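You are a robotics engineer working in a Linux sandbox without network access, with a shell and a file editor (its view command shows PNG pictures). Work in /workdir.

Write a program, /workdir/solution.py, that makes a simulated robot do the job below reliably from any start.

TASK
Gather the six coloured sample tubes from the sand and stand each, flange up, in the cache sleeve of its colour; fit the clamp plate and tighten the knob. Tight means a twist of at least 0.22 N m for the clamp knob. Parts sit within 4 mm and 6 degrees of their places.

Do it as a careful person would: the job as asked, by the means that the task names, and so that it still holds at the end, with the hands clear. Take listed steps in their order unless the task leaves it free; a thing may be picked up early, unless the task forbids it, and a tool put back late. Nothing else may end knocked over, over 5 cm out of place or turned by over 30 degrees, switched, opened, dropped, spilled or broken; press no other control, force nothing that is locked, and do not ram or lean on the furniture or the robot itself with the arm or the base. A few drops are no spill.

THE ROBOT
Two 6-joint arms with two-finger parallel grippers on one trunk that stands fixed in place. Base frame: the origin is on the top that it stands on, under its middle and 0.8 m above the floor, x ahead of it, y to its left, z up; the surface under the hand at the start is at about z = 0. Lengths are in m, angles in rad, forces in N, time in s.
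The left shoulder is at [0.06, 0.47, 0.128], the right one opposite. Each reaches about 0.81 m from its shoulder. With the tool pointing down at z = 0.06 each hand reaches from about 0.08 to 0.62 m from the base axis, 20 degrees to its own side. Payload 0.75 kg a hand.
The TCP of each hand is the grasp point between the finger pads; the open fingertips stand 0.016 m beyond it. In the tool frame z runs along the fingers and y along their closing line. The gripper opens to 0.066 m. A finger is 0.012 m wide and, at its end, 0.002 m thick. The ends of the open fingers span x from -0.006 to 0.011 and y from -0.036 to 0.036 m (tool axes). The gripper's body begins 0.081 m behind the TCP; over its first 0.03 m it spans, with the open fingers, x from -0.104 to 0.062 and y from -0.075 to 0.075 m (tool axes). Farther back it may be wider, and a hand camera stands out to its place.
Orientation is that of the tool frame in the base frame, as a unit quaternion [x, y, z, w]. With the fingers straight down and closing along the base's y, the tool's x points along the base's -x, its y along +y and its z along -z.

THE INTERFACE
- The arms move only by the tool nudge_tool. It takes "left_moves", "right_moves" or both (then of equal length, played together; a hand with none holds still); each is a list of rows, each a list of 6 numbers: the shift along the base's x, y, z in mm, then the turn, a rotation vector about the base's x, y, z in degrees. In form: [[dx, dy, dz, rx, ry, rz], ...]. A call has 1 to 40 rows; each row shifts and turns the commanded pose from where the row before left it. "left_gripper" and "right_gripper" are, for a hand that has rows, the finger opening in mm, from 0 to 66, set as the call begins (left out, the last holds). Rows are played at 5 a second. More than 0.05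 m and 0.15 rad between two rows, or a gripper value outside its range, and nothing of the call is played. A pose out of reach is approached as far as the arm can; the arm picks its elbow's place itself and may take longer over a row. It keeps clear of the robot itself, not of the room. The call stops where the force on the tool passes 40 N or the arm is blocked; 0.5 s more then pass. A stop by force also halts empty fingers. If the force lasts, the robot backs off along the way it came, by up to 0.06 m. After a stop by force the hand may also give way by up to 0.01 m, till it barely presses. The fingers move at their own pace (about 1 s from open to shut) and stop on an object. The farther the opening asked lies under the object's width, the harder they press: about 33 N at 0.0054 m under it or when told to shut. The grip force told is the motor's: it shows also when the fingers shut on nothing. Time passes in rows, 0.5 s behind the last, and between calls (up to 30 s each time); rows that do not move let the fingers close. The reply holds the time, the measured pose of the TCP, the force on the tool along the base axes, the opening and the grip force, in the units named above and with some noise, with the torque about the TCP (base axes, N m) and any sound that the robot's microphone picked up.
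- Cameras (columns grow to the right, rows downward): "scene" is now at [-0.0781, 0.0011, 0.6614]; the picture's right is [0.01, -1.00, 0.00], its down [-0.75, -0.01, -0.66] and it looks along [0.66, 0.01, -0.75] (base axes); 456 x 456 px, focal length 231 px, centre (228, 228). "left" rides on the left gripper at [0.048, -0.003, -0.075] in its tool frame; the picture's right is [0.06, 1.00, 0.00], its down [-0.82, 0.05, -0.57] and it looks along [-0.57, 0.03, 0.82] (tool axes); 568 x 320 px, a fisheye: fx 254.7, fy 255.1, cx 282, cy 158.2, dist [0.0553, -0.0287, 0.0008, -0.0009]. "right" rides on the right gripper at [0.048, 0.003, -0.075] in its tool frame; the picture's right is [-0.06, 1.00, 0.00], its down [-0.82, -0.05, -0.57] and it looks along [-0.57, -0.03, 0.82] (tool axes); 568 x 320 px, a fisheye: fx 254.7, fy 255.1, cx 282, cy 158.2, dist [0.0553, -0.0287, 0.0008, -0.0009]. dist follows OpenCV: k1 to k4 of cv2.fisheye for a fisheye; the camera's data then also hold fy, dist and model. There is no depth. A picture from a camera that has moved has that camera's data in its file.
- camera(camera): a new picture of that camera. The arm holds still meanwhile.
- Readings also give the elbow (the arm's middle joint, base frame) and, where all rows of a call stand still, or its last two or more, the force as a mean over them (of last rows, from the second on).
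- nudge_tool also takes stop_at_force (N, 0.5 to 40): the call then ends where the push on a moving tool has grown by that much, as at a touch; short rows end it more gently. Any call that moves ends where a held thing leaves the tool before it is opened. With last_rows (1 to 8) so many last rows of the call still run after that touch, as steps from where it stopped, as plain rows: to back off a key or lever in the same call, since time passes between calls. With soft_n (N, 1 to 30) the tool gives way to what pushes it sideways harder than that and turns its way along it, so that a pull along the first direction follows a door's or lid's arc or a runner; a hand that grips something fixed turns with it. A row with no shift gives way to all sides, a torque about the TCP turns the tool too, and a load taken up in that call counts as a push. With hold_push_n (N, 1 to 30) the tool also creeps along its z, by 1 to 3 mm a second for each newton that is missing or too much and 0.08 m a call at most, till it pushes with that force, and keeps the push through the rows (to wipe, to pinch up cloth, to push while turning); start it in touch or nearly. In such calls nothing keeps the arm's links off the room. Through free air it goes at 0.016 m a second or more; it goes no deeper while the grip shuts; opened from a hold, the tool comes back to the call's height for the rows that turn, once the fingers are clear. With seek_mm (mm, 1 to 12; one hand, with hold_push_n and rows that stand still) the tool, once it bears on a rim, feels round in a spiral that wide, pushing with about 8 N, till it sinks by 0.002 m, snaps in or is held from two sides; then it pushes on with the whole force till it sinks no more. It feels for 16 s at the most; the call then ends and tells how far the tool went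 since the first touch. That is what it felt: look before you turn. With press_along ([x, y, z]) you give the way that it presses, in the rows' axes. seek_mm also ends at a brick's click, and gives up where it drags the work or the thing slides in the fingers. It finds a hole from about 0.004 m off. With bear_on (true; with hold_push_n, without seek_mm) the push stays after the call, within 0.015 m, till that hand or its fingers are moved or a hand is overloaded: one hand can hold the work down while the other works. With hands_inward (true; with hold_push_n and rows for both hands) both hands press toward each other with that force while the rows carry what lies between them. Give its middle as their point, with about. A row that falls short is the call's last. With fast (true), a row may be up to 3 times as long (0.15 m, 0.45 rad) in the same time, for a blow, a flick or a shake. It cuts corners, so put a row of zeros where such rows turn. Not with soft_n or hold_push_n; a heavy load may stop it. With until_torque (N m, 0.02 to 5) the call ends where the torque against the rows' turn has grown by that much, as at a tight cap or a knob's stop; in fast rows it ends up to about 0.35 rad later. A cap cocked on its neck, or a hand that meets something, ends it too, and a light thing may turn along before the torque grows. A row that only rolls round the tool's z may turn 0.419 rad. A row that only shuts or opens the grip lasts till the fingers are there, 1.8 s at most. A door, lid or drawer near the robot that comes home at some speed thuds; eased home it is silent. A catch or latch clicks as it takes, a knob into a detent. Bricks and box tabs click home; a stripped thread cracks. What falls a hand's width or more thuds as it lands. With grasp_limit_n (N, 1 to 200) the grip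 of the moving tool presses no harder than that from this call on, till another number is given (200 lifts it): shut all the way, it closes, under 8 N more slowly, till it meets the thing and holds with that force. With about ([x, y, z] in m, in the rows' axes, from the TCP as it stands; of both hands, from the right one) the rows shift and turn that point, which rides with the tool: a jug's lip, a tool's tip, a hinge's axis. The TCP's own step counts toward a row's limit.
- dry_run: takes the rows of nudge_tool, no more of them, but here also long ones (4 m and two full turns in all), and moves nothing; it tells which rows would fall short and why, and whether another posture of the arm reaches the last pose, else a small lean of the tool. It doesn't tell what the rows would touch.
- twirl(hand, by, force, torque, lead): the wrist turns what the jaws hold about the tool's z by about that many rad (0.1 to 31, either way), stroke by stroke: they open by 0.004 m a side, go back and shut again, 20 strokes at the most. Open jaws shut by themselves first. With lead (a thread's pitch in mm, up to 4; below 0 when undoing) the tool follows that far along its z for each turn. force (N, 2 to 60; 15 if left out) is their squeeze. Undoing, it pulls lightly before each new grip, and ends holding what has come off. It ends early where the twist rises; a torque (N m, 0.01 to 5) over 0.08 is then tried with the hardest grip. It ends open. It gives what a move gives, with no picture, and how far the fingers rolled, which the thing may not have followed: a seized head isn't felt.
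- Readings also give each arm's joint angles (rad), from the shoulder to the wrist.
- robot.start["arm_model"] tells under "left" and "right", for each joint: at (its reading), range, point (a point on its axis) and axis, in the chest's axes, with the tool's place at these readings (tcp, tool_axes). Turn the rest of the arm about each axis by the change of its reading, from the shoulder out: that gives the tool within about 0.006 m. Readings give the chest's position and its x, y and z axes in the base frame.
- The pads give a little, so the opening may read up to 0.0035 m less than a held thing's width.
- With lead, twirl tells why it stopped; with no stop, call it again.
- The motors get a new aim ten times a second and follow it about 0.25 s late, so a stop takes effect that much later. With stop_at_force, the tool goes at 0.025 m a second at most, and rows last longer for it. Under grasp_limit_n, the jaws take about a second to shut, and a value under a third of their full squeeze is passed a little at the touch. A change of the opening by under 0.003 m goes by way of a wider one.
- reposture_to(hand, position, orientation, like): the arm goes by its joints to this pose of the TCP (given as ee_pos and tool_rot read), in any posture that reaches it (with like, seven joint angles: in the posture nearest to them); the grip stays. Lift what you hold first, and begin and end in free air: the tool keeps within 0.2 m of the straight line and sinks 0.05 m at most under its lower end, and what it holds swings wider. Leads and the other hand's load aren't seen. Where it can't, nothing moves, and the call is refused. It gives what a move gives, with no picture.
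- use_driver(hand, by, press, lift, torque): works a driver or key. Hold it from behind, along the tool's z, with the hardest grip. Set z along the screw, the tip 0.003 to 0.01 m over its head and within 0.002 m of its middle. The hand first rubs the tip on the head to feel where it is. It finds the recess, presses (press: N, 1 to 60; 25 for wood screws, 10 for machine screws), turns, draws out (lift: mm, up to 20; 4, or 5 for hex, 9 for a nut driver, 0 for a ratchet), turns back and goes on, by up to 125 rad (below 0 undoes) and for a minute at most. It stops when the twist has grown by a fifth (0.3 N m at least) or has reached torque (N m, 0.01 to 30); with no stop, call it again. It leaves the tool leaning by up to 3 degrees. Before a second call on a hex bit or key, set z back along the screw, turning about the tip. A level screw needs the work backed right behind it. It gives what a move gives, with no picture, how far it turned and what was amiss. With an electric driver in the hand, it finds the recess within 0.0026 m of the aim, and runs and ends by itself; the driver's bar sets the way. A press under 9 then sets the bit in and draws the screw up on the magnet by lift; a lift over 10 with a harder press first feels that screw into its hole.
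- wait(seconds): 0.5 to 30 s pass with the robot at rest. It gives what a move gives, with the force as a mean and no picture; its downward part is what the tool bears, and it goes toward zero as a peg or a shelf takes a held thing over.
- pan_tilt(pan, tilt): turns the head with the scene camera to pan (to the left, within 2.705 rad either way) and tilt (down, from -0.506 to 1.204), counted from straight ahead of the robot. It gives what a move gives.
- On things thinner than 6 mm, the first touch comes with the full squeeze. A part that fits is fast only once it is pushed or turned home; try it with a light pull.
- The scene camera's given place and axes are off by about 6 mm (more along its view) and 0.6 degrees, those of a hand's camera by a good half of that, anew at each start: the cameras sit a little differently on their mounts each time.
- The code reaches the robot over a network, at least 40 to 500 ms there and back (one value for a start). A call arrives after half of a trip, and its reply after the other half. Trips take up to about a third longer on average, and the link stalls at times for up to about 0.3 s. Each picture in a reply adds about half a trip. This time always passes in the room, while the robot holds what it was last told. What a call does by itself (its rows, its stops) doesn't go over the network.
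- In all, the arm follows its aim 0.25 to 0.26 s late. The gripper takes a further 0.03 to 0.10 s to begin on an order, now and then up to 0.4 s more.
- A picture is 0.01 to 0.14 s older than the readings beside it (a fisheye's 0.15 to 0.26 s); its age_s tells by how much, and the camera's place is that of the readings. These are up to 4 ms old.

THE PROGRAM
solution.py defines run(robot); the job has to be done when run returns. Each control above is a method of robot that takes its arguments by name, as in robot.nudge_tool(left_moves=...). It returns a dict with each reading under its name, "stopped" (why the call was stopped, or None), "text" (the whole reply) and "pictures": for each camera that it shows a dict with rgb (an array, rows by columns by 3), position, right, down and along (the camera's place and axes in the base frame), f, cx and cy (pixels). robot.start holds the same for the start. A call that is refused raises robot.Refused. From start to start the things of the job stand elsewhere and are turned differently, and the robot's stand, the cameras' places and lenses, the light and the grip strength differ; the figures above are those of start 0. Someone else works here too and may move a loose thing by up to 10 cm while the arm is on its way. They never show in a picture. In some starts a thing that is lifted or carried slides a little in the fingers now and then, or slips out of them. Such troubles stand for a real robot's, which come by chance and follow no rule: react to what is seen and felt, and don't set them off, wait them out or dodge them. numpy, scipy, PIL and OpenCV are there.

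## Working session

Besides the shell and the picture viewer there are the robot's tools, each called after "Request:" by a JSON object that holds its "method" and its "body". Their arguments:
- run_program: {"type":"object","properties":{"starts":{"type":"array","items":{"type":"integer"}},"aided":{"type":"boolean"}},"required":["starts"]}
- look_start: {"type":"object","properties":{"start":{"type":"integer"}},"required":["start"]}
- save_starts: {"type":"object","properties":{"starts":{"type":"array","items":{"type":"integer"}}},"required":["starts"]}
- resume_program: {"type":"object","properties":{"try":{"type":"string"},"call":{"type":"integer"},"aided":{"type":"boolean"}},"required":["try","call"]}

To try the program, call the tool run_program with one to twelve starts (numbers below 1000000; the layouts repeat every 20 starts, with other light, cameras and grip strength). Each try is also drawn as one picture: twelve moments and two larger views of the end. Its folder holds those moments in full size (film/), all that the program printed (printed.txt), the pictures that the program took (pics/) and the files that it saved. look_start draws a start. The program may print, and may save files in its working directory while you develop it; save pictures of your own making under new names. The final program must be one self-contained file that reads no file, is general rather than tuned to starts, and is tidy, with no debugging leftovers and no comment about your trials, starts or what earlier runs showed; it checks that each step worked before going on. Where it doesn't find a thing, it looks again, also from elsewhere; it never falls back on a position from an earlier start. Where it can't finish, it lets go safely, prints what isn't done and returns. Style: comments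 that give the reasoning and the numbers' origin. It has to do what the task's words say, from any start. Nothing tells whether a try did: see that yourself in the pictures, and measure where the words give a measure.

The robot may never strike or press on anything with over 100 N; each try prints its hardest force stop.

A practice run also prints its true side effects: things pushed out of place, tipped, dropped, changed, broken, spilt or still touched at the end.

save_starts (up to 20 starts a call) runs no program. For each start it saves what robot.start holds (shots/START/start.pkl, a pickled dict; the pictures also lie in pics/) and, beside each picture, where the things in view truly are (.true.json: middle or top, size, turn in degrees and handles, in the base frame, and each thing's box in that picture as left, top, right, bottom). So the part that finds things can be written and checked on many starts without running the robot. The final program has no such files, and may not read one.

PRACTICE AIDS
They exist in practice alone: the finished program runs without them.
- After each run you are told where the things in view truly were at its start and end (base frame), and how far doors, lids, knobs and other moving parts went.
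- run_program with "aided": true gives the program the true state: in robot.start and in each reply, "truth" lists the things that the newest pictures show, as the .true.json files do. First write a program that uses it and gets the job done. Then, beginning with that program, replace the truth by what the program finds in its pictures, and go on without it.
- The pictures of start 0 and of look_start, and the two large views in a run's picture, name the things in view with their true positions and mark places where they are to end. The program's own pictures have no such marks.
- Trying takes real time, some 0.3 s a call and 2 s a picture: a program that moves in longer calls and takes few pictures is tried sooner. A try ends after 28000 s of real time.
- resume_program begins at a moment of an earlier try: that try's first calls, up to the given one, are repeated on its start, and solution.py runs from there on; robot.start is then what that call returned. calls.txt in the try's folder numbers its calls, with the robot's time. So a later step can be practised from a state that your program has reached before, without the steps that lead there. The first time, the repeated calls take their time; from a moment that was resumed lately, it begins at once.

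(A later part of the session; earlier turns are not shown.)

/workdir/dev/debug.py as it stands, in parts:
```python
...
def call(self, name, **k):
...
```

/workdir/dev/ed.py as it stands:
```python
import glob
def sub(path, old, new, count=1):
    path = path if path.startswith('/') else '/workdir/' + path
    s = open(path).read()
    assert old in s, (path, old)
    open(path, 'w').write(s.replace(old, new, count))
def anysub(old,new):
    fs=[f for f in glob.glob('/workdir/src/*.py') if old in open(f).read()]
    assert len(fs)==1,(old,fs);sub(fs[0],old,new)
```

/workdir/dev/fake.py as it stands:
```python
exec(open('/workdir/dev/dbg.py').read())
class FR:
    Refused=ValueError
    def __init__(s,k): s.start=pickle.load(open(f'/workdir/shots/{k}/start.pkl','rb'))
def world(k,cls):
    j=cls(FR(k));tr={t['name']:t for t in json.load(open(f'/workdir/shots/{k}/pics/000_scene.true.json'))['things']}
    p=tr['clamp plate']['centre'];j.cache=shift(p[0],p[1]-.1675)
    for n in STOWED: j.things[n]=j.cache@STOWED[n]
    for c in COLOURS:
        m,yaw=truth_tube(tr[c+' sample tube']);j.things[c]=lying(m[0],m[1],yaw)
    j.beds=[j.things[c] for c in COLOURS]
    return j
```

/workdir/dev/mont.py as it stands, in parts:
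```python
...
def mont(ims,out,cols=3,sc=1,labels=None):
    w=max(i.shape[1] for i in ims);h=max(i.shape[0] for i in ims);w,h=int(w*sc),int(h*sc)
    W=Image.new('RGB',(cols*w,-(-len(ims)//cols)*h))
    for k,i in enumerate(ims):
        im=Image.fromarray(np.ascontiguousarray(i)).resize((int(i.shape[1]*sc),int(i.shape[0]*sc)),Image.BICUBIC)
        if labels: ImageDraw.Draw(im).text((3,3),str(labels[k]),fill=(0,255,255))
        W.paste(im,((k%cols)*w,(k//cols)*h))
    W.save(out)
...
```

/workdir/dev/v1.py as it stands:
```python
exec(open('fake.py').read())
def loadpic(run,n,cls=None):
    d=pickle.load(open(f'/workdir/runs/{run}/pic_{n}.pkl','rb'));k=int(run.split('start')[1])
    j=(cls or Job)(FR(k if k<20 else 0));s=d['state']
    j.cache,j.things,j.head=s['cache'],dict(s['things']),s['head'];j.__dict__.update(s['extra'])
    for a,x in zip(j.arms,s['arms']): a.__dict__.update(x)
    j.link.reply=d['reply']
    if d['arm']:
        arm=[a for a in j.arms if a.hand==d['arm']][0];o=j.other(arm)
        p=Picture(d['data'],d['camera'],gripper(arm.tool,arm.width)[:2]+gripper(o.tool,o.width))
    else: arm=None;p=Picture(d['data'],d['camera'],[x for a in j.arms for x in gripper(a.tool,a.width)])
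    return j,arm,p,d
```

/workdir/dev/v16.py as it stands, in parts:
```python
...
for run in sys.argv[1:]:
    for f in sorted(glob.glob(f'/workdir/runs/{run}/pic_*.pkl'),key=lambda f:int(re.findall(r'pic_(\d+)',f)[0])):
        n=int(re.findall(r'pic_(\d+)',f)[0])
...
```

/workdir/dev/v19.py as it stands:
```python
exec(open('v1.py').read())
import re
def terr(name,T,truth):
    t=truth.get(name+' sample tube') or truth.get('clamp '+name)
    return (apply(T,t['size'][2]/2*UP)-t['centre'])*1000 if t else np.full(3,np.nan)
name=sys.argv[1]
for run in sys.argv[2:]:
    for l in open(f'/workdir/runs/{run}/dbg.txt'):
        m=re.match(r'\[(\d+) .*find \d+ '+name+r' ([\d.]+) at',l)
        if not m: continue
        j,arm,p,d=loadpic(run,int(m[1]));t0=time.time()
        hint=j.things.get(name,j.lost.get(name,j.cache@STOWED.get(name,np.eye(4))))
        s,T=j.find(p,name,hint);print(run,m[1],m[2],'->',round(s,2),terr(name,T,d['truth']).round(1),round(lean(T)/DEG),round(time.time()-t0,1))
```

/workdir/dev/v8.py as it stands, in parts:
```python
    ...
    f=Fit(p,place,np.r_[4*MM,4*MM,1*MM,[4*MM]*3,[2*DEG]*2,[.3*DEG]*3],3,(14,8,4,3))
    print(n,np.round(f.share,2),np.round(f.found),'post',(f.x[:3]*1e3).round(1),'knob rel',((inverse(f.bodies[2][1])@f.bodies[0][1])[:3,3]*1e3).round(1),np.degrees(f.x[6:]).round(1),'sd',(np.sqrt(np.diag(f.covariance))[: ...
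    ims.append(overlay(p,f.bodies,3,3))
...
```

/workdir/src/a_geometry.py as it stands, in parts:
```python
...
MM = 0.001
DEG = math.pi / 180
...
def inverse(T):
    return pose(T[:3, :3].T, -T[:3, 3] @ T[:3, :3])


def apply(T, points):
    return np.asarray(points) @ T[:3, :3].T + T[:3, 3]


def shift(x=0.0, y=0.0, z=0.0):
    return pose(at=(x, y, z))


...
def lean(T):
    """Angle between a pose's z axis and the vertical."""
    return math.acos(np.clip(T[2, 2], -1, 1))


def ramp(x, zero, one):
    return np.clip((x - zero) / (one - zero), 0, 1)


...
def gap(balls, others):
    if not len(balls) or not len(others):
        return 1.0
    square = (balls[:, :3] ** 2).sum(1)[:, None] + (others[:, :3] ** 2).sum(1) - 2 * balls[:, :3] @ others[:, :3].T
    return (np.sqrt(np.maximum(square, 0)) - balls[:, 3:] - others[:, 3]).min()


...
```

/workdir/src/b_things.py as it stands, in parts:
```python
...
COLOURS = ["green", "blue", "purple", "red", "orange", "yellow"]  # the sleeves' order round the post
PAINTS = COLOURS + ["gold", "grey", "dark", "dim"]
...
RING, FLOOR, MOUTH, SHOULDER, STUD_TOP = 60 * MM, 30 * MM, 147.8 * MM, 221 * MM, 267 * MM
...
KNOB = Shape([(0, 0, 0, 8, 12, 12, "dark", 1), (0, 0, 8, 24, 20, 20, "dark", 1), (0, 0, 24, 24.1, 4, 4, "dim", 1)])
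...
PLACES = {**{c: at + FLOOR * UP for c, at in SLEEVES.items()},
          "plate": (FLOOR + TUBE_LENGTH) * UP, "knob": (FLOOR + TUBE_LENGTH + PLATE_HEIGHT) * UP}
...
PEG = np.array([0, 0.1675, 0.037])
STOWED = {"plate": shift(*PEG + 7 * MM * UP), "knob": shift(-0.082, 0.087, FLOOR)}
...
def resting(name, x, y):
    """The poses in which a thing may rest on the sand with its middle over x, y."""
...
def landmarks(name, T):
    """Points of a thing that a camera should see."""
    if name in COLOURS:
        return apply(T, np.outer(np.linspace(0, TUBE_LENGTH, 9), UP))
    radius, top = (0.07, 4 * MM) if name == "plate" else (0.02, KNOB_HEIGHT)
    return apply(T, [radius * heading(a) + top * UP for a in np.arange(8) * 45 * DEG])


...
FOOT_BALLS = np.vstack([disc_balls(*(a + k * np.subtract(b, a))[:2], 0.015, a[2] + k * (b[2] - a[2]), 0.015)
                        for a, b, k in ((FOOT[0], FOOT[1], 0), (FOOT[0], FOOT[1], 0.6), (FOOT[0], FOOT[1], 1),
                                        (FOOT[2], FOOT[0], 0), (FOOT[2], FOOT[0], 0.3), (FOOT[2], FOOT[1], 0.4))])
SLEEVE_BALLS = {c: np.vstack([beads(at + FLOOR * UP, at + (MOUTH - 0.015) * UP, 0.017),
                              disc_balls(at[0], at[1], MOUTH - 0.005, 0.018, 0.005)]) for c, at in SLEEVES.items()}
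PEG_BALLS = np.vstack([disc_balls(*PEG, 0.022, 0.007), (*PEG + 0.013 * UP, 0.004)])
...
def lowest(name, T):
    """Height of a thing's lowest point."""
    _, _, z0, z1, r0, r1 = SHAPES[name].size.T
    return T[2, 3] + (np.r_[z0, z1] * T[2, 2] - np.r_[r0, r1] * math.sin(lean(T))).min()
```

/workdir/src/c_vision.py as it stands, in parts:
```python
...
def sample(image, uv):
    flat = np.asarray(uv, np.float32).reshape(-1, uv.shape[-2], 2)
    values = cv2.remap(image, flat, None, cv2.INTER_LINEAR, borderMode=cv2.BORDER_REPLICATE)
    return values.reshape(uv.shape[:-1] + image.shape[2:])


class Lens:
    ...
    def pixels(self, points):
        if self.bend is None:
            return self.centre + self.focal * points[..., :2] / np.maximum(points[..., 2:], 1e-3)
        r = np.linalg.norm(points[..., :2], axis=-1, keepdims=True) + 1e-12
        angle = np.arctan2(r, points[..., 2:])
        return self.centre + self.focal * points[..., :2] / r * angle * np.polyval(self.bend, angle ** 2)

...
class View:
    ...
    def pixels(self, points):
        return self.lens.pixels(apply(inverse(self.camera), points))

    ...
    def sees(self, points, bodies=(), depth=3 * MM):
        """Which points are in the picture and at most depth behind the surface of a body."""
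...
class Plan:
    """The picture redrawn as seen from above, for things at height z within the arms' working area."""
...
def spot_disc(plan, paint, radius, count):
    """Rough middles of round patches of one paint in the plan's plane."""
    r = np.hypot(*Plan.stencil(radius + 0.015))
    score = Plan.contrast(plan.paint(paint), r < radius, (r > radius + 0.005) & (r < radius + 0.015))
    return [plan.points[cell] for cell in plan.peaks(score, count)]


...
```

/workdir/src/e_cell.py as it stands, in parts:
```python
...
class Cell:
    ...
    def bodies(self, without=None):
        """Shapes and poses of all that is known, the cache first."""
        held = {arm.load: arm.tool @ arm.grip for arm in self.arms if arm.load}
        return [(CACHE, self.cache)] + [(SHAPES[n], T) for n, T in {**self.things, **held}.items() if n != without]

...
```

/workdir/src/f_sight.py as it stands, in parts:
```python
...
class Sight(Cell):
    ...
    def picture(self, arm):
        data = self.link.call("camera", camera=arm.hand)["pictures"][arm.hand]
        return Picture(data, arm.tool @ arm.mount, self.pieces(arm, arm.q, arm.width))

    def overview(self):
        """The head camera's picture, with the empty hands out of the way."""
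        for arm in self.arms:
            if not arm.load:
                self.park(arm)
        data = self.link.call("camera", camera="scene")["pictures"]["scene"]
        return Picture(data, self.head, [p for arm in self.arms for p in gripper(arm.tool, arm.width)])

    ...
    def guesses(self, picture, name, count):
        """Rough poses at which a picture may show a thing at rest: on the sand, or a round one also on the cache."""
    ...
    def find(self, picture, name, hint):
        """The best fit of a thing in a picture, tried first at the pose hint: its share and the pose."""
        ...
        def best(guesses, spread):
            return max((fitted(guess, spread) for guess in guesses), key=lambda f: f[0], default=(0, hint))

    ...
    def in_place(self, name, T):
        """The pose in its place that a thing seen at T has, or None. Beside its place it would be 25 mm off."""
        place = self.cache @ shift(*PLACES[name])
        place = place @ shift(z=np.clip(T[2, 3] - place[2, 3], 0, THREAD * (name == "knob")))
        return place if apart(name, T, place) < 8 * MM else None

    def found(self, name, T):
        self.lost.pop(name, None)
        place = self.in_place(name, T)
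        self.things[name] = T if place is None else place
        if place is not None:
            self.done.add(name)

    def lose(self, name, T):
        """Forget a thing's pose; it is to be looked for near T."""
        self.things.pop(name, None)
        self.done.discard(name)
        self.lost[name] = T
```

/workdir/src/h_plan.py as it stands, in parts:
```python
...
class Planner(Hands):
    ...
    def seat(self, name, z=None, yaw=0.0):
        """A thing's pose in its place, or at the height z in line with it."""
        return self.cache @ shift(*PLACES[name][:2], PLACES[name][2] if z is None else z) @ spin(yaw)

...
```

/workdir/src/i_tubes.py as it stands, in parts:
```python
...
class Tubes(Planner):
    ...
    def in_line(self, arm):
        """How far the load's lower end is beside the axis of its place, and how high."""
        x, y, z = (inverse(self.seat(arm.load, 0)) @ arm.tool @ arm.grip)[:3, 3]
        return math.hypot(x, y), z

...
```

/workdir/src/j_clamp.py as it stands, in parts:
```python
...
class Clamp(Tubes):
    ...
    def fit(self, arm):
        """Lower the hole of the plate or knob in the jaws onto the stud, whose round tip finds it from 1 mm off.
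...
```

View /workdir/v/a.png

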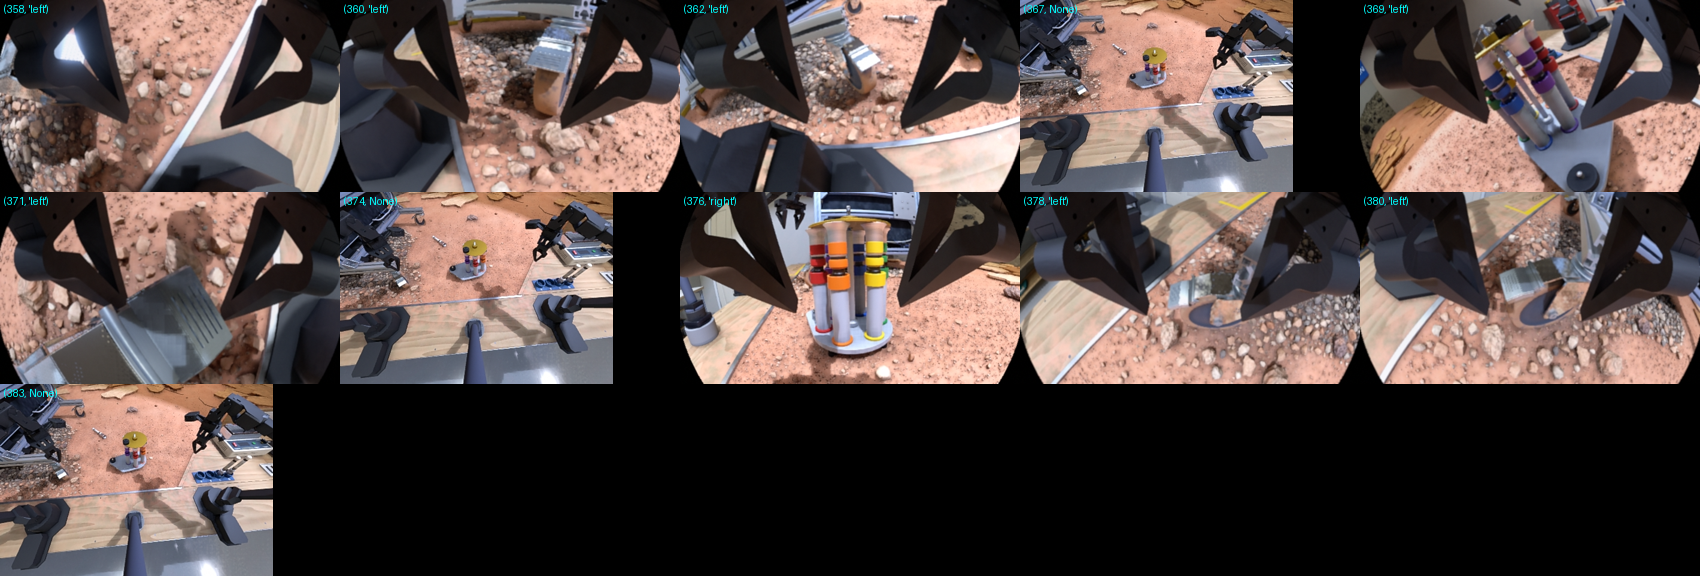

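```bash
cd /workdir/dev && python - <<'E'
from ed import *
# ---- bounds, sync
anysub('''    @staticmethod
    def room(hand, q, opening, balls, load=None, sand=1.0):''','''    def room(self, hand, q, opening, balls, load=None, sand=1.0):''')
anysub('''        # The head's mast stands behind the hands, and gear up to 0.25 m high beyond the shoulders.
        bounds = np.minimum(np.hypot(x, y) - 0.09, np.maximum(0.5 - np.abs(y), z - 0.25))
        return min(*gaps, sand * (z - r).min(), (bounds - r).min())''','''        # The head's mast and the arms' pedestals stand behind the hands. The open sand ends 0.44 m to either side
        # of the cache; higher up, the gear that stands there leaves 0.06 m more.
        aside = np.abs(y - (0 if self.cache is None else self.cache[1, 3]))
        bounds = [np.hypot(x, y) - 0.09, np.hypot(x - 0.06, np.abs(y) - 0.47) - 0.11, np.clip(z + 0.32, 0.44, 0.5) - aside]
        return min(*gaps, sand * (z - r).min(), (np.array(bounds) - r).min())''')
anysub('''            self.link.call("reposture_to", hand=self.hand, position=T[:3, 3].tolist(), like=np.insert(q, 2, 0).tolist(),
                           orientation=Rotation.from_matrix(T[:3, :3]).as_quat().tolist())
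            self.aim = T
''','''            with contextlib.suppress(Trouble):  # if refused, the next move starts from the readings
                self.link.call("reposture_to", hand=self.hand, position=T[:3, 3].tolist(),
                               orientation=Rotation.from_matrix(T[:3, :3]).as_quat().tolist(),
                               like=np.insert(q, 2, 0).tolist())
                self.aim = T
''')
anysub('import collections\n','import collections\nimport contextlib\n')
# ---- levels
anysub('''    def obstacles(self, without=()):''','''    def level(self, at):
        """The height of what lies under a point: the plate in its place, the cache's foot or the sand."""
        x, y, z = apply(inverse(self.cache), at)
        if "plate" in self.done and z > PLACES["plate"][2] and math.hypot(x, y) < 0.075:
            return PLACES["plate"][2] + 4 * MM
        return FLOOR if z > FLOOR and gap(np.array([(x, y, 0.015, 0)]), FOOT_BALLS) < 0 else 0.0

    def obstacles(self, without=()):''')
anysub('''        paint, radius, top = ("gold", 0.075, 4 * MM) if name == "plate" else ("dark", 0.02, 15 * MM)
        for level, within in ((0, 1), (FLOOR, 0.2), (PLACES["plate"][2] + 4 * MM, 0.09)):
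            spots = [at[:2] for at in spot_disc(Plan(picture, level + top, others), paint, radius, 9)
                     if np.linalg.norm(at[:2] - self.cache[:2, 3]) < within]
            guesses += [shift(z=level) @ resting(name, *at)[0] for at in spots[:count]]
        return guesses
''','''        paint, radius, top = ("gold", 0.075, 4 * MM) if name == "plate" else ("dark", 0.02, 15 * MM)
        for level in (0, FLOOR, PLACES["plate"][2] + 4 * MM):
            spots = [shift(*at[:2], level) for at in spot_disc(Plan(picture, level + top, others), paint, radius, 30)
                     if self.level(at) == level]
            guesses += [T for T in spots if self.possible(name, T)][:count]
        return guesses

    def possible(self, name, T):
        """Whether a thing can be at T. Much looks like the dark knob: the plate's peg, shadows, the gear round about."""
        if name != "knob":
            return lowest(name, T) > -5 * MM and (name in COLOURS or T[2, 2] > 0)
        middle = np.array([(*apply(inverse(self.cache) @ T, KNOB.middle), 0)])
        free = gap(middle, np.vstack([PEG_BALLS, *SLEEVE_BALLS.values()])) > 8 * MM
        return free and lowest(name, T) > -5 * MM and math.hypot(*middle[0, :2]) < 0.3
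''')
anysub('''            # The plate's peg looks much like the knob, and of a tube in its sleeve little shows but grey.
            at_peg = name == "knob" and np.linalg.norm(apply(T, shape.middle) - apply(self.cache, PEG)) < 0.025
            sleeved = name in COLOURS and self.in_place(name, T) is not None
            if fit.found[0] < 30 - 15 * sleeved or lowest(name, T) < -5 * MM or at_peg:''','''            sleeved = name in COLOURS and self.in_place(name, T) is not None  # little of it shows then but grey
            if fit.found[0] < 30 - 15 * sleeved or not self.possible(name, T):''')
anysub('''            ways = resting(name, *apply(T, shape.middle)[:2]) if name == "knob" else []
            return [T] + [shift(z=lowest(name, T)) @ way for way in ways]''','''            middle = apply(T, shape.middle)
            return [shift(z=self.level(middle)) @ way for way in resting(name, *middle[:2])] if name == "knob" else [T]''')
anysub('''        if name in self.lost:
            yield self.lost[name]
        elif name in STOWED:
            yield self.cache @ STOWED[name]
        hints = self.guesses(overview or self.overview(), name, 3)[::2 if name in COLOURS else 1]
        yield from [T for T in hints if abs(T[1, 3]) < 0.48][:4]
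        yield self.cache @ shift(*PLACES[name])
        yield from (resting(name, x, y)[0] for y in (0.15, -0.15, 0.3, -0.3, 0) for x in (0.25, 0.42, 0.58))
''','''        if name in self.lost:
            yield self.lost[name]
        if name in STOWED:
            yield self.cache @ STOWED[name]
        hints = self.guesses(overview or self.overview(), name, 3)[::2 if name in COLOURS else 1]
        yield from [T for T in hints if abs(T[1, 3] - self.cache[1, 3]) < 0.45][:4]
        yield self.cache @ shift(*PLACES[name])
        for y, x in itertools.product((0.15, -0.15, 0, 0.3, -0.3), (-0.17, 0, 0.15)):
            yield resting(name, *self.cache[:2, 3] + (x, y))[0]
''')
anysub('''                self.lose(name, self.seat(name) if self.in_line(arm)[0] < 0.02 else resting(name, *middle[:2])[0])
''','''                below = shift(z=self.level(middle)) @ resting(name, *middle[:2])[0]
                self.lose(name, self.seat(name) if self.in_line(arm)[0] < 0.02 else below)
''')
anysub('lowest(name, self.things[name]) + 4 * MM, 2]','lowest(name, self.things[name]) + 8 * MM, 2]')
E
python v19.py knob 023_start2 023_start9 2>&1 | cut -c1-110
```

```text
023_start2 53 0.69 -> 0.69 [ 1.6 -2.1 -1.4] 1 2.8
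023_start2 241 0.63 -> 0.64 [ 4.8 -2.4 -1. ] 0 2.9
023_start2 243 0.6 -> 0.6 [ 5.  -2.6 -0.6] 0 3.2
023_start2 257 0.51 -> 0.53 [ 2.8 19.2  7.5] 90 10.9
023_start2 259 0.5 -> 0.52 [ -6.3  -2.7 -30.3] 0 9.6
023_start2 261 0.52 -> 0.5 [ 53.3 -84.3   7.6] 90 7.8
023_start2 266 0.39 -> 0 [  4.9  -1.8 -30. ] 0 0.2
023_start2 268 0.57 -> 0.49 [-14.1   1.7 -22.4] 90 8.7
023_start2 270 0.56 -> 0 [  4.9  -1.8 -30. ] 0 0.2
023_start2 277 0.55 -> 0 [-49.4 454.3 -30. ] 0 2.4
023_start2 284 0.62 -> 0 [-37.6 460.4 -30. ] 0 2.4
023_start2 291 0.59 -> 0 [-36.4 463.5 -30. ] 0 2.3
023_start2 297 0.59 -> 0 [-30.3 467.3 -30. ] 0 2.6
023_start2 304 0.63 -> 0 [-31.1 456.1 -30. ] 0 2.4
023_start2 310 0.58 -> 0 [-39.6 453.9 -30. ] 0 2.4
023_start2 317 0.52 -> 0 [-43.9 449.9 -30. ] 0 2.4
023_start2 319 0.69 -> 0 [-43.9 449.9 -30. ] 0 2.3
023_start2 326 0.59 -> 0 [-39.1 469.1 -30. ] 0 2.3
023_start2 333 0.57 -> 0 [-32.2 463.3 -30. ] 0 2.4
023_start2 339 0.61 -> 0 [-43.3 442.5 -30. ] 0 2.4
023_start2 346 0.6 -> 0 [-44.5 444.4 -30. ] 0 3.1
023_start2 352 0.6 -> 0.55 [-97.5 114.4 -30. ] 0 4.1
023_start2 354 0.68 -> 0 [-39.4 449.1 -30. ] 0 1.7
023_start2 356 0.56 -> 0 [-39.4 449.1 -30. ] 0 2.7
023_start2 363 0.56 -> 0 [-37.9 445.7 -30. ] 0 1.8
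023_start2 365 0.62 -> 0.7 [ 3.9 -0.8 -0.2] 0 7.1
023_start2 367 0.61 -> 0 [-37.9 445.7 -30. ] 0 2.4
023_start2 371 0.48 -> 0.46 [-154.8 -267.   -22. ] 90 2.2
023_start2 373 0.4 -> 0.45 [-145.3 -193.   -22.3] 90 4.5
023_start2 375 0.5 -> 0.5 [127.3 105.8 -30. ] 180 8.3
023_start2 377 0.53 -> 0.45 [ 75.7  90.4 -22.1] 90 4.0
023_start2 379 0.61 -> 0 [-37.9 445.7 -30. ] 0 0.2
023_start2 381 0.56 -> 0.58 [138.7 -61.  208.8] 90 10.5
023_start2 383 0.65 -> 0.65 [ 1.5 -2.2 -0.1] 0 7.9
023_start2 385 0.64 -> 0.64 [ 3.7 -1.3  0.9] 1 3.1
023_start2 389 0.63 -> 0.62 [ 3.3 -1.6  0.9] 1 3.5
023_start9 50 0.7 -> 0.7 [ 4.6 -1.2 -1. ] 0 2.8
023_start9 267 0.69 -> 0.69 [ 4.2 -2.1 -1. ] 0 2.8
023_start9 269 0.68 -> 0.68 [ 4.6 -2.5 -0.7] 0 3.1
023_start9 300 0.7 -> 0.7 [ 3.8  1.2 -0.5] 180 8.6
023_start9 302 0.67 -> 0.66 [ 3.6 -0.9 -1.1] 180 12.4
023_start9 304 0.6 -> 0.59 [ 5.1  1.4 -1.5] 180 11.7
023_start9 316 0.7 -> 0.7 [ 5.1  0.2 -1.5] 180 2.1
023_start9 323 0.67 -> 0.72 [ 5.3  1.4 -1.2] 180 1.6
023_start9 325 0.57 -> 0.62 [ 4.2 -0.9 -1.5] 180 1.9
023_start9 333 0.62 -> 0.65 [ 4.8 -0.5 -1.2] 180 1.5
023_start9 335 0.63 -> 0.63 [ 5.2  1.9 -0.6] 180 1.8
023_start9 344 0.61 -> 0.48 [ 5.2 -1.1 -3. ] 174 8.7
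023_start9 351 0.44 -> 0.34 [  -3.5  239.2 -229. ] 0 3.9
023_start9 358 0.51 -> 0 [-202.7  429.6 -229. ] 0 1.9
023_start9 360 0.47 -> 0 [-202.7  429.6 -229. ] 0 1.9
023_start9 362 0.56 -> 0 [-202.7  429.6 -229. ] 0 1.6
023_start9 371 0.45 -> 0 [-109.4  471.7 -229. ] 0 1.7
023_start9 378 0.44 -> 0 [-114.5  473.7 -229. ] 0 1.4
023_start9 380 0.43 -> 0 [-114.5  473.7 -229. ] 0 1.5
```

```bash
cd /workdir/dev && cat > v23.py <<'E'
exec(open('v1.py').read())
ims=[];L=[]
for run,n in [('023_start2',n) for n in (257,259,261,268,352,375,381,383)]+[('023_start9',344)]:
    j,arm,p,d=loadpic(run,n)
    hint=j.things.get('knob',j.lost.get('knob'))
    s,T=j.find(p,'knob',hint)
    im=(p.rgb*255).astype(np.uint8).copy()
    t=d['truth']['clamp knob']['centre']
    cv2.circle(im,tuple(p.pixels(apply(T,KNOB.middle)).astype(int).tolist()),30,(255,0,255),1)
    cv2.circle(im,tuple(p.pixels(np.array(t)).astype(int).tolist()),36,(0,255,0),1)
    ims.append(im[::-1,::-1]);L.append((n,round(s,2)))
mont(ims,'/workdir/v/a.png',cols=3,labels=L)
E
python v23.py
```

```text
(no output)
```

View /workdir/v/a.png

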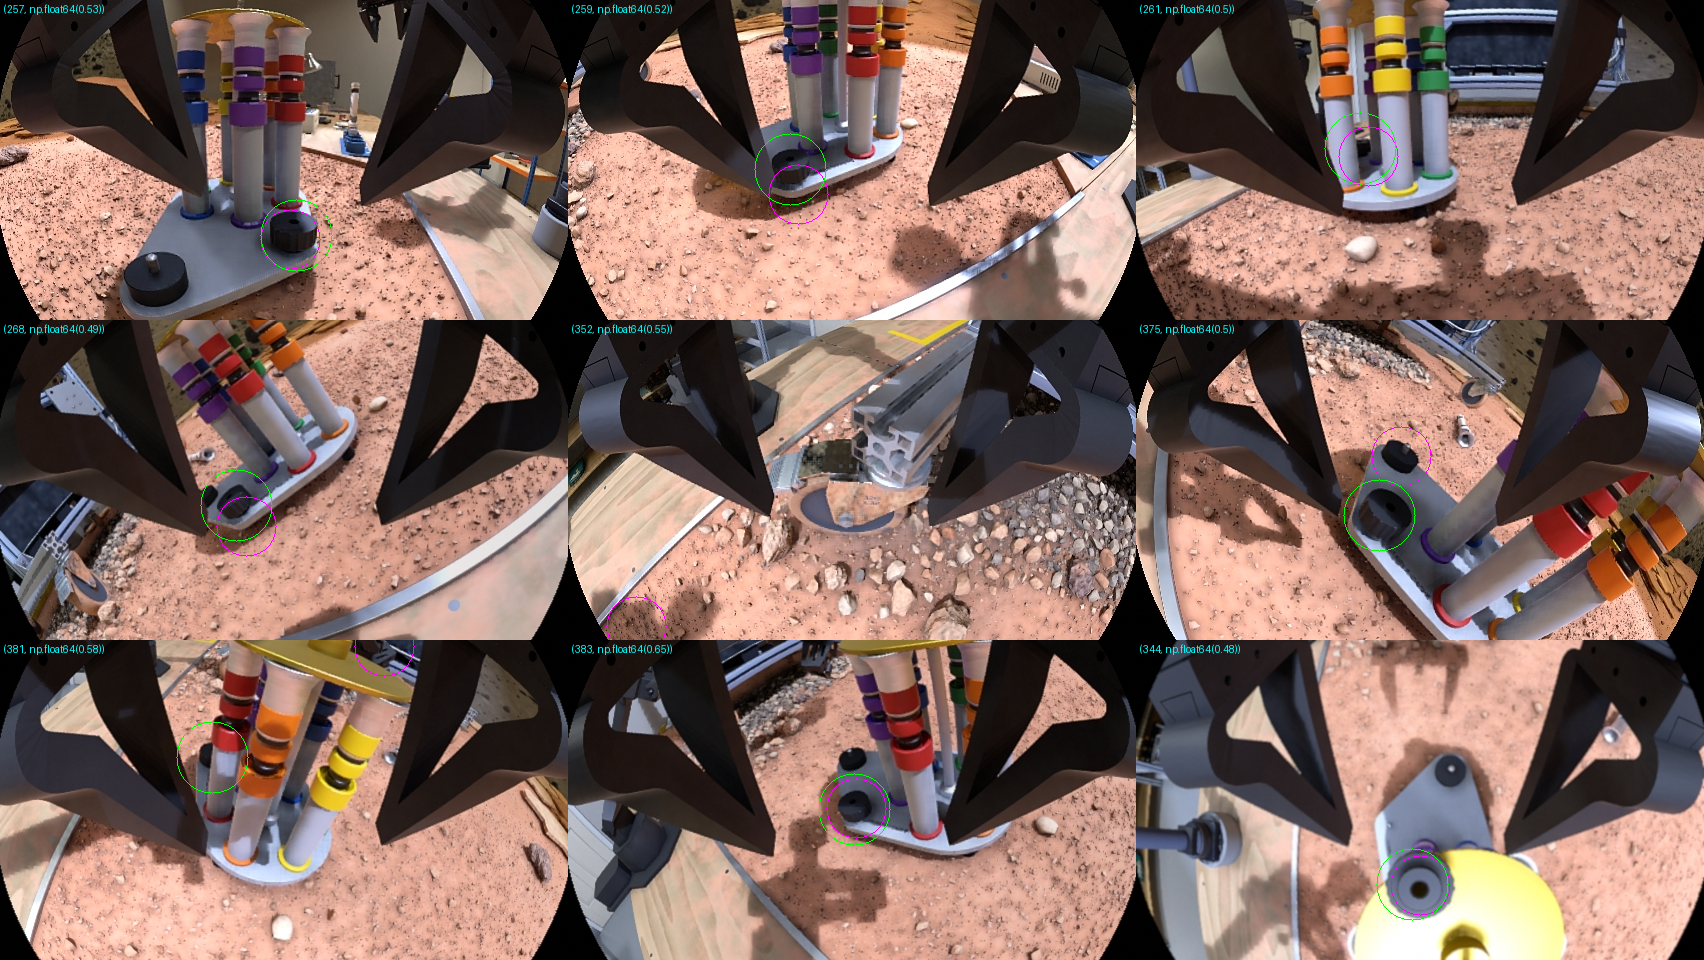

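```bash
cd /workdir/dev && cat > v24.py <<'E'
exec(open('v1.py').read())
for run,n in [('023_start2',n) for n in (257,259,268,375,383)]+[('023_start9',344)]:
    j,arm,p,d=loadpic(run,n);t=np.array(d['truth']['clamp knob']['centre']);o=j.bodies('knob')
    print(n,'guesses',[((apply(T,KNOB.middle)-t)*1000).round().astype(int).tolist() for T in j.guesses(p,'knob',2)])
    lv=j.level(t)
    print('   raw',[((a-t)*1000).round().astype(int).tolist() for a in spot_disc(Plan(p,lv+.015,o),'dark',.02,4)])
    s,T=j.find(p,'knob',shift(t[0]+.004,t[1]-.002,lv));print('   hinted',round(s,2),((apply(T,KNOB.middle)-t)*1000).round(),round(lean(T)/DEG))
E
python v24.py
```

```text
257 guesses [[129, -134, -30], [98, -60, -30], [98, -67, 0], [3, 17, 0], [115, -43, 199], [31, -67, 199]]
   raw [[84, 83, 3], [31, -67, 3], [-91, -592, 3], [-74, -365, 3]]
   hinted 0.68 [ 3. -1. -0.] 0
259 guesses [[42, -57, -30], [21, 6, -30], [115, -78, 0], [14, -60, 0]]
   raw [[115, -78, 3], [14, -60, 3], [-14, 6, 3], [-172, -183, 3]]
   hinted 0.66 [ 1. -1. -0.] 0
268 guesses [[10, -127, -30], [-18, -15, -30], [28, -127, 0], [63, 48, 0]]
   raw [[-46, 486, 3], [-91, 321, 3], [0, 388, 3], [0, -71, 3]]
   hinted 0.65 [ 3. -0.  0.] 0
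375 guesses [[140, 115, -30], [38, -50, -30], [10, -67, 0], [35, -120, 0]]
   raw [[84, 76, 3], [301, 136, 3], [199, 377, 3], [10, -67, 3]]
   hinted 0.63 [ 3. -2. -0.] 0
383 guesses [[112, 115, -30], [28, -39, -30], [14, -53, 0], [-4, -1, 0]]
   raw [[84, 76, 3], [-263, 251, 3], [-154, 10, 3], [143, 402, 3]]
   hinted 0.65 [ 2. -2. -0.] 0
344 guesses [[37, 118, -229], [37, 20, -229], [30, 20, -199], [6, 10, 0]]
   raw [[-162, 10, 3], [-243, 24, 3], [6, 10, 3], [23, 66, 3]]
   hinted 0.48 [ 5. -1. -3.] 174
```

```bash
cd /workdir/dev && cat > v25.py <<'E'
exec(open('v1.py').read())
import re
from multiprocessing import Pool
cv2.setNumThreads(1)
def one(f):
    run=f.split('/')[-2];n=int(re.findall(r'pic_(\d+)',f)[0])
    j,arm,p,d=loadpic(run,n)
    if j.cache is None or any(a.load for a in j.arms) or 'clamp knob' not in d['truth'] or len(j.sightings)<0 or n<45: return None
    t=np.array(d['truth']['clamp knob']['centre']);o=j.bodies('knob');lv=j.level(t)
    if abs(t[2]-lv-.012)>.01 or p.sees(landmarks('knob',shift(t[0],t[1],lv)),o).mean()<.9: return None
    v=p.rgb.max(-1);dark=p.like[PAINTS.index('dark')].copy();R=[]
    for im in (dark,dark*ramp(v,.55,.05),dark*ramp(v,.4,.1),dark*np.clip(-np.log(v+.03)/3,0,1)):
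        p.like[PAINTS.index('dark')]=im
        G=[T for T in j.guesses(p,'knob',4) if abs(T[2,3]-lv)<1e-3]
        e=[np.linalg.norm(T[:2,3]-t[:2]) for T in G];k=[i for i,x in enumerate(e) if x<.016]
        R.append(k[0] if k else 9)
    return [arm is None,'plate' in j.done,lv]+R
fs=sorted(glob.glob('/workdir/runs/023*/pic_*.pkl'))
with Pool(8) as P: R=np.array([r for r in P.map(one,fs) if r])
for head in (0,1):
  for done in (0,1):
    for lv in np.unique(R[:,2]):
        S=R[(R[:,0]==head)&(R[:,1]==done)&(R[:,2]==lv)][:,3:]
        if len(S): print(head,done,lv,len(S),(S<1).mean(0).round(2),(S<2).mean(0).round(2),(S<4).mean(0).round(2))
E
nproc; time python v25.py
```

```text
2
0 0 0.03 97 [0.18 0.47 0.54 0.44] [0.2  0.48 0.54 0.46] [0.22 0.48 0.54 0.46]
0 1 0.0 4 [0.5  0.25 0.25 0.25] [0.5  0.75 0.5  0.75] [0.5  0.75 0.5  0.75]
0 1 0.03 28 [0.04 0.25 0.25 0.29] [0.21 0.36 0.36 0.39] [0.25 0.36 0.36 0.39]
0 1 0.229 14 [0.64 0.57 0.43 0.64] [0.64 0.57 0.43 0.64] [0.64 0.57 0.43 0.64]
1 0 0.03 107 [0.16 1.   1.   1.  ] [0.2 1.  1.  1. ] [0.2 1.  1.  1. ]
1 1 0.0 1 [1. 0. 0. 0.] [1. 1. 1. 1.] [1. 1. 1. 1.]
1 1 0.03 17 [0.06 1.   1.   1.  ] [0.06 1.   1.   1.  ] [0.06 1.   1.   1.  ]
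1 1 0.229 11 [1. 1. 1. 1.] [1. 1. 1. 1.] [1. 1. 1. 1.]
real	4m54.379s
user	9m7.565s
sys	0m15.815s
```

```bash
cd /workdir/dev && python - <<'E'
from ed import *
anysub('"dark", "dim"]','"dark", "dim", "black"]')
anysub('''    return np.stack(maps + [gold, grey, dark, dim]).astype(np.float32)''','''    return np.stack(maps + [gold, grey, dark, dim, dark * ramp(v, 0.45, 0.1)]).astype(np.float32)''')
anysub('[0.9, 0.8, 0.8, 0.0])[self.paint','[0.9, 0.8, 0.8, 0.0])[self.paint')
anysub('else ("dark", 0.02, 15 * MM)','else ("black", 0.02, 15 * MM)')
anysub('''math.hypot(x, y) < 0.075:
            return PLACES''','''math.hypot(x, y) < 0.085:
            return PLACES''')
anysub('FOOT_BALLS) < 0 else 0.0','FOOT_BALLS) < 0.015 else 0.0')
E
cat > v25.py <<'E'
exec(open('v1.py').read())
import re
from multiprocessing import Pool
cv2.setNumThreads(1)
def one(f):
    run=f.split('/')[-2];n=int(re.findall(r'pic_(\d+)',f)[0])
    j,arm,p,d=loadpic(run,n)
    if arm is None or j.cache is None or any(a.load for a in j.arms) or 'clamp knob' not in d['truth'] or n<45 or 'plate' not in j.done: return None
    t=np.array(d['truth']['clamp knob']['centre']);o=j.bodies('knob');lv=j.level(t)
    if abs(t[2]-lv-.012)>.01 or p.sees(landmarks('knob',shift(t[0],t[1],lv)),o).mean()<.9: return None
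    s,T=j.find(p,'knob',shift(1,1))
    return run,n,lv,round(np.linalg.norm(p.camera[:3,3]-t),2),round(s,2),((apply(T,KNOB.middle)-t)*1000).round().astype(int).tolist(),round(lean(T)/DEG),d['truth']['clamp knob']['tilt']
fs=sorted(glob.glob('/workdir/runs/023*/pic_*.pkl'))
with Pool(2) as P:
    for r in P.map(one,fs):
        if r: print(*r)
E
time python v25.py
```

```text
023_start0 401 0.03 0.16 0.44 [138, 93, -29] 0 0
023_start0 403 0.03 0.13 0.4 [17, 1, 1] 179 0
023_start12 313 0.03 0.16 0.5 [39, 73, 0] 0 0
023_start12 315 0.03 0.13 0.42 [10, 8, 1] 180 0
023_start12 330 0.03 0.22 0.44 [25, -43, 8] 90 0
023_start12 334 0.03 0.24 0.63 [-6, 6, -1] 0 0
023_start12 336 0.03 0.15 0.46 [139, 103, -26] 5 0
023_start12 338 0.03 0.13 0.56 [-2, 6, -2] 1 0
023_start2 241 0.03 0.15 0.53 [46, 64, 0] 0 0
023_start2 243 0.03 0.13 0.41 [-28, -2, 2] 179 0
023_start2 255 0.03 0.24 0.51 [85, 57, -22] 90 0
023_start2 257 0.03 0.22 0.54 [3, 19, 8] 90 0
023_start2 268 0.03 0.3 0.65 [4, 0, 0] 0 0
023_start2 289 0.03 0.25 0.69 [1, -2, 0] 0 0
023_start2 315 0.03 0.3 0.67 [3, -2, 0] 0 0
023_start2 331 0.03 0.3 0.5 [4, 1, 8] 90 0
023_start2 337 0.03 0.23 0.66 [3, 1, 0] 0 0
023_start2 344 0.03 0.23 0.66 [127, -55, 207] 90 0
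023_start2 361 0.03 0.27 0.51 [72, 61, -22] 90 0
023_start2 365 0.03 0.51 0.7 [4, 0, 0] 0 0
023_start2 375 0.03 0.2 0.5 [10, 2, 8] 90 0
023_start2 383 0.03 0.32 0.65 [2, -2, 0] 0 0
023_start2 385 0.03 0.14 0.44 [38, 2, -22] 90 0
023_start2 389 0.03 0.12 0.4 [160, -10, -30] 0 0
023_start5 426 0.03 0.16 0.48 [44, 70, 0] 0 0
023_start5 428 0.03 0.13 0.44 [-22, 3, 5] 90 0
023_start5 441 0.0 0.3 0.7 [0, 1, 0] 0 0
023_start5 445 0.0 0.24 0.73 [-2, 0, 0] 0 0
023_start5 447 0.0 0.16 0.55 [162, 88, 46] 91 0
023_start5 449 0.0 0.14 0.48 [-9, 4, 7] 90 0
023_start9 267 0.03 0.16 0.41 [1, 27, 8] 90 0
023_start9 269 0.03 0.13 0.5 [96, -15, 8] 90 0
023_start9 298 0.229 0.25 0.51 [-19, -43, 8] 90 180
023_start9 300 0.229 0.28 0.71 [4, 1, -1] 180 180
023_start9 302 0.229 0.22 0.48 [3, -3, -10] 2 180
023_start9 304 0.229 0.16 0.59 [5, 1, -2] 180 180
023_start9 314 0.229 0.3 0.58 [80, 169, -228] 180 180
023_start9 316 0.229 0.21 0.55 [43, 116, -229] 0 180
023_start9 323 0.229 0.22 0.72 [5, 1, -1] 180 180
023_start9 325 0.229 0.15 0.5 [4, -2, -10] 0 180
023_start9 333 0.229 0.22 0.47 [6, -3, -11] 1 180
023_start9 335 0.229 0.15 0.63 [5, 2, -1] 180 180
023_start9 341 0.229 0.21 0.52 [30, 112, -229] 0 180
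023_start9 344 0.229 0.15 0.43 [41, 125, -221] 90 180
023_start9 349 0.229 0.24 0.53 [37, -28, 8] 90 180
023_start9 369 0.229 0.23 0.6 [4, -3, 0] 180 180
real	4m17.367s
user	6m56.641s
sys	0m18.184s
```

```bash
cd /workdir/dev && cat > v26.py <<'E'
exec(open('v1.py').read())
import re
from multiprocessing import Pool
cv2.setNumThreads(1)
def blob(picture, middles, a=0.012,b=0.028,po=30,pi=70):
    rays = middles - picture.camera[:3, 3]
    u = np.cross(rays, picture.camera[:3, 0]); v=np.cross(rays,u)
    u,v=(w/np.linalg.norm(w,axis=1,keepdims=True) for w in (u,v))
    ang=np.arange(12)*30*DEG
    ring=u[:,None]*np.cos(ang)[:,None]+v[:,None]*np.sin(ang)[:,None]
    L=np.log(cv2.blur(picture.rgb.max(-1),(3,3))+0.05)
    inner,outer=(sample(L,picture.pixels(middles[:,None]+r*ring)) for r in (a,b))
    return np.percentile(outer,po,axis=1)-np.percentile(inner,pi,axis=1)
def one(f):
    run=f.split('/')[-2];n=int(re.findall(r'pic_(\d+)',f)[0])
    j,arm,p,d=loadpic(run,n)
    if j.cache is None or any(a.load for a in j.arms) or 'clamp knob' not in d['truth'] or n<45 or 'plate' not in j.done: return None
    t=np.array(d['truth']['clamp knob']['centre']);o=j.bodies('knob');lv=j.level(t)
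    if abs(t[2]-lv-.012)>.01 or p.sees(landmarks('knob',shift(t[0],t[1],lv)),o).mean()<.9: return None
    g=np.mgrid[-.3:.3:.005,-.3:.3:.005].reshape(2,-1).T;g=g[np.hypot(*g.T)<.3]
    foot=np.linalg.norm(g[:,None]-FOOT_BALLS[:,:2],axis=2).min(1)<.025
    M=np.vstack([np.c_[g,np.where(foot,FLOOR,0)+.015],np.c_[g,np.full(len(g),.229+.015)][np.hypot(*g.T)<.08]])
    B=np.vstack([PEG_BALLS, *SLEEVE_BALLS.values()])
    M=M[(np.linalg.norm(M[:,None]-B[:,:3],axis=2)-B[:,3]).min(1)>.01]
    M=apply(j.cache,M);M=M[p.sees(M,o)];out=[]
    for kw in (dict(),dict(po=50,pi=80),dict(po=20,pi=60)):
        s=blob(p,M,**kw);best=[]
        for i in np.argsort(-s)[:400]:
            if all(np.linalg.norm(M[i]-M[k])>.025 for k in best): best.append(i)
        k=[r for r,i in enumerate(best) if np.linalg.norm(M[i]-t)<.014]
        f=[i for i in best if np.linalg.norm(M[i]-t)>.03]
        out.append((k[0] if k else 9,round(float(s[best[k[0]]]),2) if k else 0,round(float(s[f[0]]),2)))
    return run,n,arm and arm.hand,lv,round(np.linalg.norm(p.camera[:3,3]-t),2),*out
fs=sorted(glob.glob('/workdir/runs/023*/pic_*.pkl'))
with Pool(2) as P:
    for r in P.map(one,fs):
        if r: print(*r)
E
time python v26.py
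```

```text
023_start0 401 left 0.03 0.16 (1, 0.86, 0.96) (1, 1.05, 1.07) (1, 0.74, 0.78)
023_start0 403 left 0.03 0.13 (0, 0.83, 0.26) (0, 1.0, 0.45) (0, 0.8, 0.15)
023_start12 313 left 0.03 0.16 (3, 0.37, 1.04) (9, 0, 1.17) (9, 0, 0.72)
023_start12 315 left 0.03 0.13 (9, 0, 0.09) (0, 1.0, 0.44) (9, 0, 0.13)
023_start12 326 None 0.03 0.77 (0, 0.73, 0.12) (0, 0.72, 0.32) (0, 0.75, 0.15)
023_start12 330 left 0.03 0.22 (9, 0, 0.46) (0, 0.98, 0.52) (9, 0, 0.36)
023_start12 334 left 0.03 0.24 (9, 0, 0.97) (9, 0, 0.95) (2, 0.6, 1.02)
023_start12 336 left 0.03 0.15 (9, 0, 1.05) (5, 0.56, 1.09) (9, 0, 0.88)
023_start12 338 left 0.03 0.13 (9, 0, 0.16) (1, 0.55, 0.46) (0, 0.72, 0.05)
023_start2 241 left 0.03 0.15 (1, 0.98, 1.02) (2, 1.03, 1.09) (0, 0.96, 0.79)
023_start2 243 left 0.03 0.13 (0, 0.96, 0.31) (0, 1.08, 0.96) (0, 0.8, 0.16)
023_start2 253 None 0.03 0.77 (0, 0.72, 0.14) (0, 0.7, 0.26) (0, 0.7, 0.13)
023_start2 255 left 0.03 0.24 (0, 0.96, 0.44) (0, 1.22, 0.48) (0, 1.03, 0.39)
023_start2 257 left 0.03 0.22 (0, 1.0, 0.35) (0, 1.08, 0.46) (0, 0.97, 0.37)
023_start2 264 None 0.03 0.77 (0, 0.69, 0.14) (0, 0.69, 0.26) (0, 0.71, 0.14)
023_start2 268 right 0.03 0.3 (0, 0.82, 0.37) (0, 0.92, 0.58) (0, 0.77, 0.39)
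023_start2 273 None 0.03 0.77 (0, 0.71, 0.14) (0, 0.71, 0.26) (0, 0.7, 0.14)
023_start2 280 None 0.03 0.77 (0, 0.7, 0.14) (0, 0.7, 0.26) (0, 0.7, 0.14)
023_start2 287 None 0.03 0.77 (0, 0.7, 0.15) (0, 0.7, 0.25) (0, 0.72, 0.14)
023_start2 289 left 0.03 0.25 (0, 0.94, 0.16) (0, 0.86, 0.27) (0, 0.95, 0.16)
023_start2 293 None 0.03 0.77 (0, 0.7, 0.14) (0, 0.71, 0.26) (0, 0.7, 0.14)
023_start2 300 None 0.03 0.77 (0, 0.7, 0.15) (0, 0.69, 0.25) (0, 0.7, 0.14)
023_start2 306 None 0.03 0.77 (0, 0.7, 0.14) (0, 0.7, 0.26) (0, 0.7, 0.14)
023_start2 313 None 0.03 0.77 (0, 0.71, 0.14) (0, 0.71, 0.25) (0, 0.73, 0.14)
023_start2 315 right 0.03 0.3 (0, 0.54, 0.24) (0, 0.55, 0.34) (0, 0.73, 0.28)
023_start2 322 None 0.03 0.77 (0, 0.7, 0.15) (0, 0.73, 0.28) (0, 0.69, 0.14)
023_start2 329 None 0.03 0.77 (0, 0.71, 0.15) (0, 0.72, 0.24) (0, 0.74, 0.14)
023_start2 331 left 0.03 0.3 (9, 0, 0.12) (0, 0.85, 0.53) (9, 0, 0.12)
023_start2 335 None 0.03 0.77 (0, 0.69, 0.15) (0, 0.7, 0.25) (0, 0.7, 0.14)
023_start2 337 right 0.03 0.23 (0, 0.92, 0.18) (0, 0.95, 0.35) (0, 0.81, 0.34)
023_start2 342 None 0.03 0.77 (0, 0.71, 0.14) (0, 0.71, 0.25) (0, 0.72, 0.14)
023_start2 344 left 0.03 0.23 (2, 0.55, 0.87) (1, 0.69, 1.23) (2, 0.59, 0.88)
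023_start2 348 None 0.03 0.77 (0, 0.7, 0.14) (0, 0.71, 0.25) (0, 0.72, 0.14)
023_start2 359 None 0.03 0.77 (0, 0.71, 0.14) (0, 0.71, 0.25) (0, 0.73, 0.13)
023_start2 361 left 0.03 0.27 (1, 0.33, 0.26) (0, 1.29, 0.8) (0, 1.33, 0.18)
023_start2 365 left 0.03 0.51 (0, 0.91, 0.29) (0, 1.1, 0.39) (0, 0.97, 0.24)
023_start2 369 None 0.03 0.77 (0, 0.71, 0.14) (0, 0.7, 0.27) (0, 0.73, 0.14)
023_start2 375 left 0.03 0.2 (2, 0.66, 1.17) (1, 0.72, 1.32) (2, 0.59, 1.14)
023_start2 383 right 0.03 0.32 (1, 0.83, 1.09) (1, 0.69, 1.36) (2, 0.96, 1.07)
023_start2 385 right 0.03 0.14 (0, 1.01, 0.56) (0, 1.08, 0.73) (0, 1.01, 0.49)
023_start2 389 right 0.03 0.12 (0, 0.93, 0.14) (0, 1.09, 0.36) (0, 0.71, 0.08)
023_start5 426 left 0.03 0.16 (0, 0.86, 0.83) (1, 0.9, 1.12) (1, 0.74, 0.86)
023_start5 428 left 0.03 0.13 (0, 0.93, 0.11) (0, 0.97, 0.45) (0, 0.79, 0.21)
023_start5 439 None 0.0 0.77 (0, 0.64, 0.2) (0, 0.63, 0.47) (0, 0.67, 0.18)
023_start5 441 right 0.0 0.3 (0, 1.18, 0.37) (0, 1.06, 0.4) (0, 1.22, 0.35)
023_start5 445 right 0.0 0.24 (1, 1.0, 1.09) (2, 0.91, 1.08) (1, 1.06, 1.21)
023_start5 447 right 0.0 0.16 (3, 0.34, 0.43) (5, 0.17, 0.54) (0, 1.2, 0.35)
023_start5 449 right 0.0 0.14 (9, 0.07, 0.34) (3, 0.4, 0.49) (9, 0, 0.23)
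023_start9 267 left 0.03 0.16 (9, 0, 0.85) (5, 0.35, 0.78) (9, 0, 0.69)
023_start9 269 left 0.03 0.13 (9, 0, 0.44) (9, 0, 0.76) (1, 0.55, 0.39)
023_start9 296 None 0.229 0.62 (0, 0.84, 0.17) (0, 0.83, 0.25) (0, 0.88, 0.2)
023_start9 298 left 0.229 0.25 (9, 0, 0.28) (9, 0, 0.29) (3, 0.18, 0.23)
023_start9 300 right 0.229 0.28 (0, 0.57, 0.19) (0, 0.62, 0.24) (9, 0, 0.16)
023_start9 302 left 0.229 0.22 (0, 0.66, 0.3) (0, 0.69, 0.25) (9, 0, 0.42)
023_start9 304 left 0.229 0.16 (0, 0.32, 0.19) (2, 0.35, 0.39) (0, 0.35, 0.32)
023_start9 308 None 0.229 0.62 (0, 0.85, 0.17) (0, 0.84, 0.25) (0, 0.88, 0.19)
023_start9 312 None 0.229 0.62 (0, 0.85, 0.17) (0, 0.84, 0.23) (0, 0.88, 0.2)
023_start9 314 right 0.229 0.3 (9, 0, 1.09) (9, 0, 0.99) (19, 0.05, 0.91)
023_start9 316 left 0.229 0.21 (0, 0.58, 0.15) (0, 0.78, 0.27) (0, 0.66, 0.3)
023_start9 319 None 0.229 0.62 (0, 0.84, 0.16) (0, 0.84, 0.24) (0, 0.88, 0.2)
023_start9 323 right 0.229 0.22 (0, 0.75, 0.18) (0, 0.98, 0.27) (0, 0.89, 0.17)
023_start9 325 left 0.229 0.15 (0, 0.57, 0.23) (0, 0.51, 0.26) (9, 0, 0.55)
023_start9 329 None 0.229 0.62 (0, 0.84, 0.16) (0, 0.84, 0.25) (0, 0.87, 0.2)
023_start9 333 left 0.229 0.22 (0, 0.34, 0.13) (0, 0.51, 0.29) (9, 0, 0.13)
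023_start9 335 left 0.229 0.15 (0, 0.46, 0.24) (0, 0.68, 0.34) (0, 0.37, 0.3)
023_start9 339 None 0.229 0.62 (0, 0.85, 0.16) (0, 0.84, 0.25) (0, 0.88, 0.2)
023_start9 341 left 0.229 0.21 (2, 0.18, 0.5) (3, 0.21, 0.78) (2, 0.31, 0.38)
023_start9 344 left 0.229 0.15 (0, 0.58, 0.12) (0, 0.56, 0.3) (0, 0.35, 0.19)
023_start9 347 None 0.229 0.62 (0, 0.84, 0.16) (0, 0.84, 0.24) (0, 0.88, 0.19)
023_start9 349 left 0.229 0.24 (4, 0.35, 0.71) (1, 0.88, 0.96) (4, 0.48, 0.65)
023_start9 354 None 0.229 0.62 (0, 0.85, 0.16) (0, 0.84, 0.24) (0, 0.88, 0.19)
023_start9 367 None 0.229 0.62 (0, 0.85, 0.18) (0, 0.84, 0.24) (0, 0.93, 0.2)
023_start9 369 left 0.229 0.23 (2, 1.1, 1.14) (6, 0.33, 1.19) (2, 1.09, 1.21)
023_start9 374 None 0.229 0.62 (0, 0.85, 0.18) (0, 0.84, 0.24) (0, 0.93, 0.19)
023_start9 383 None 0.229 0.62 (0, 0.85, 0.18) (0, 0.83, 0.22) (0, 0.93, 0.19)
real	0m52.909s
user	1m19.102s
sys	0m10.011s
```

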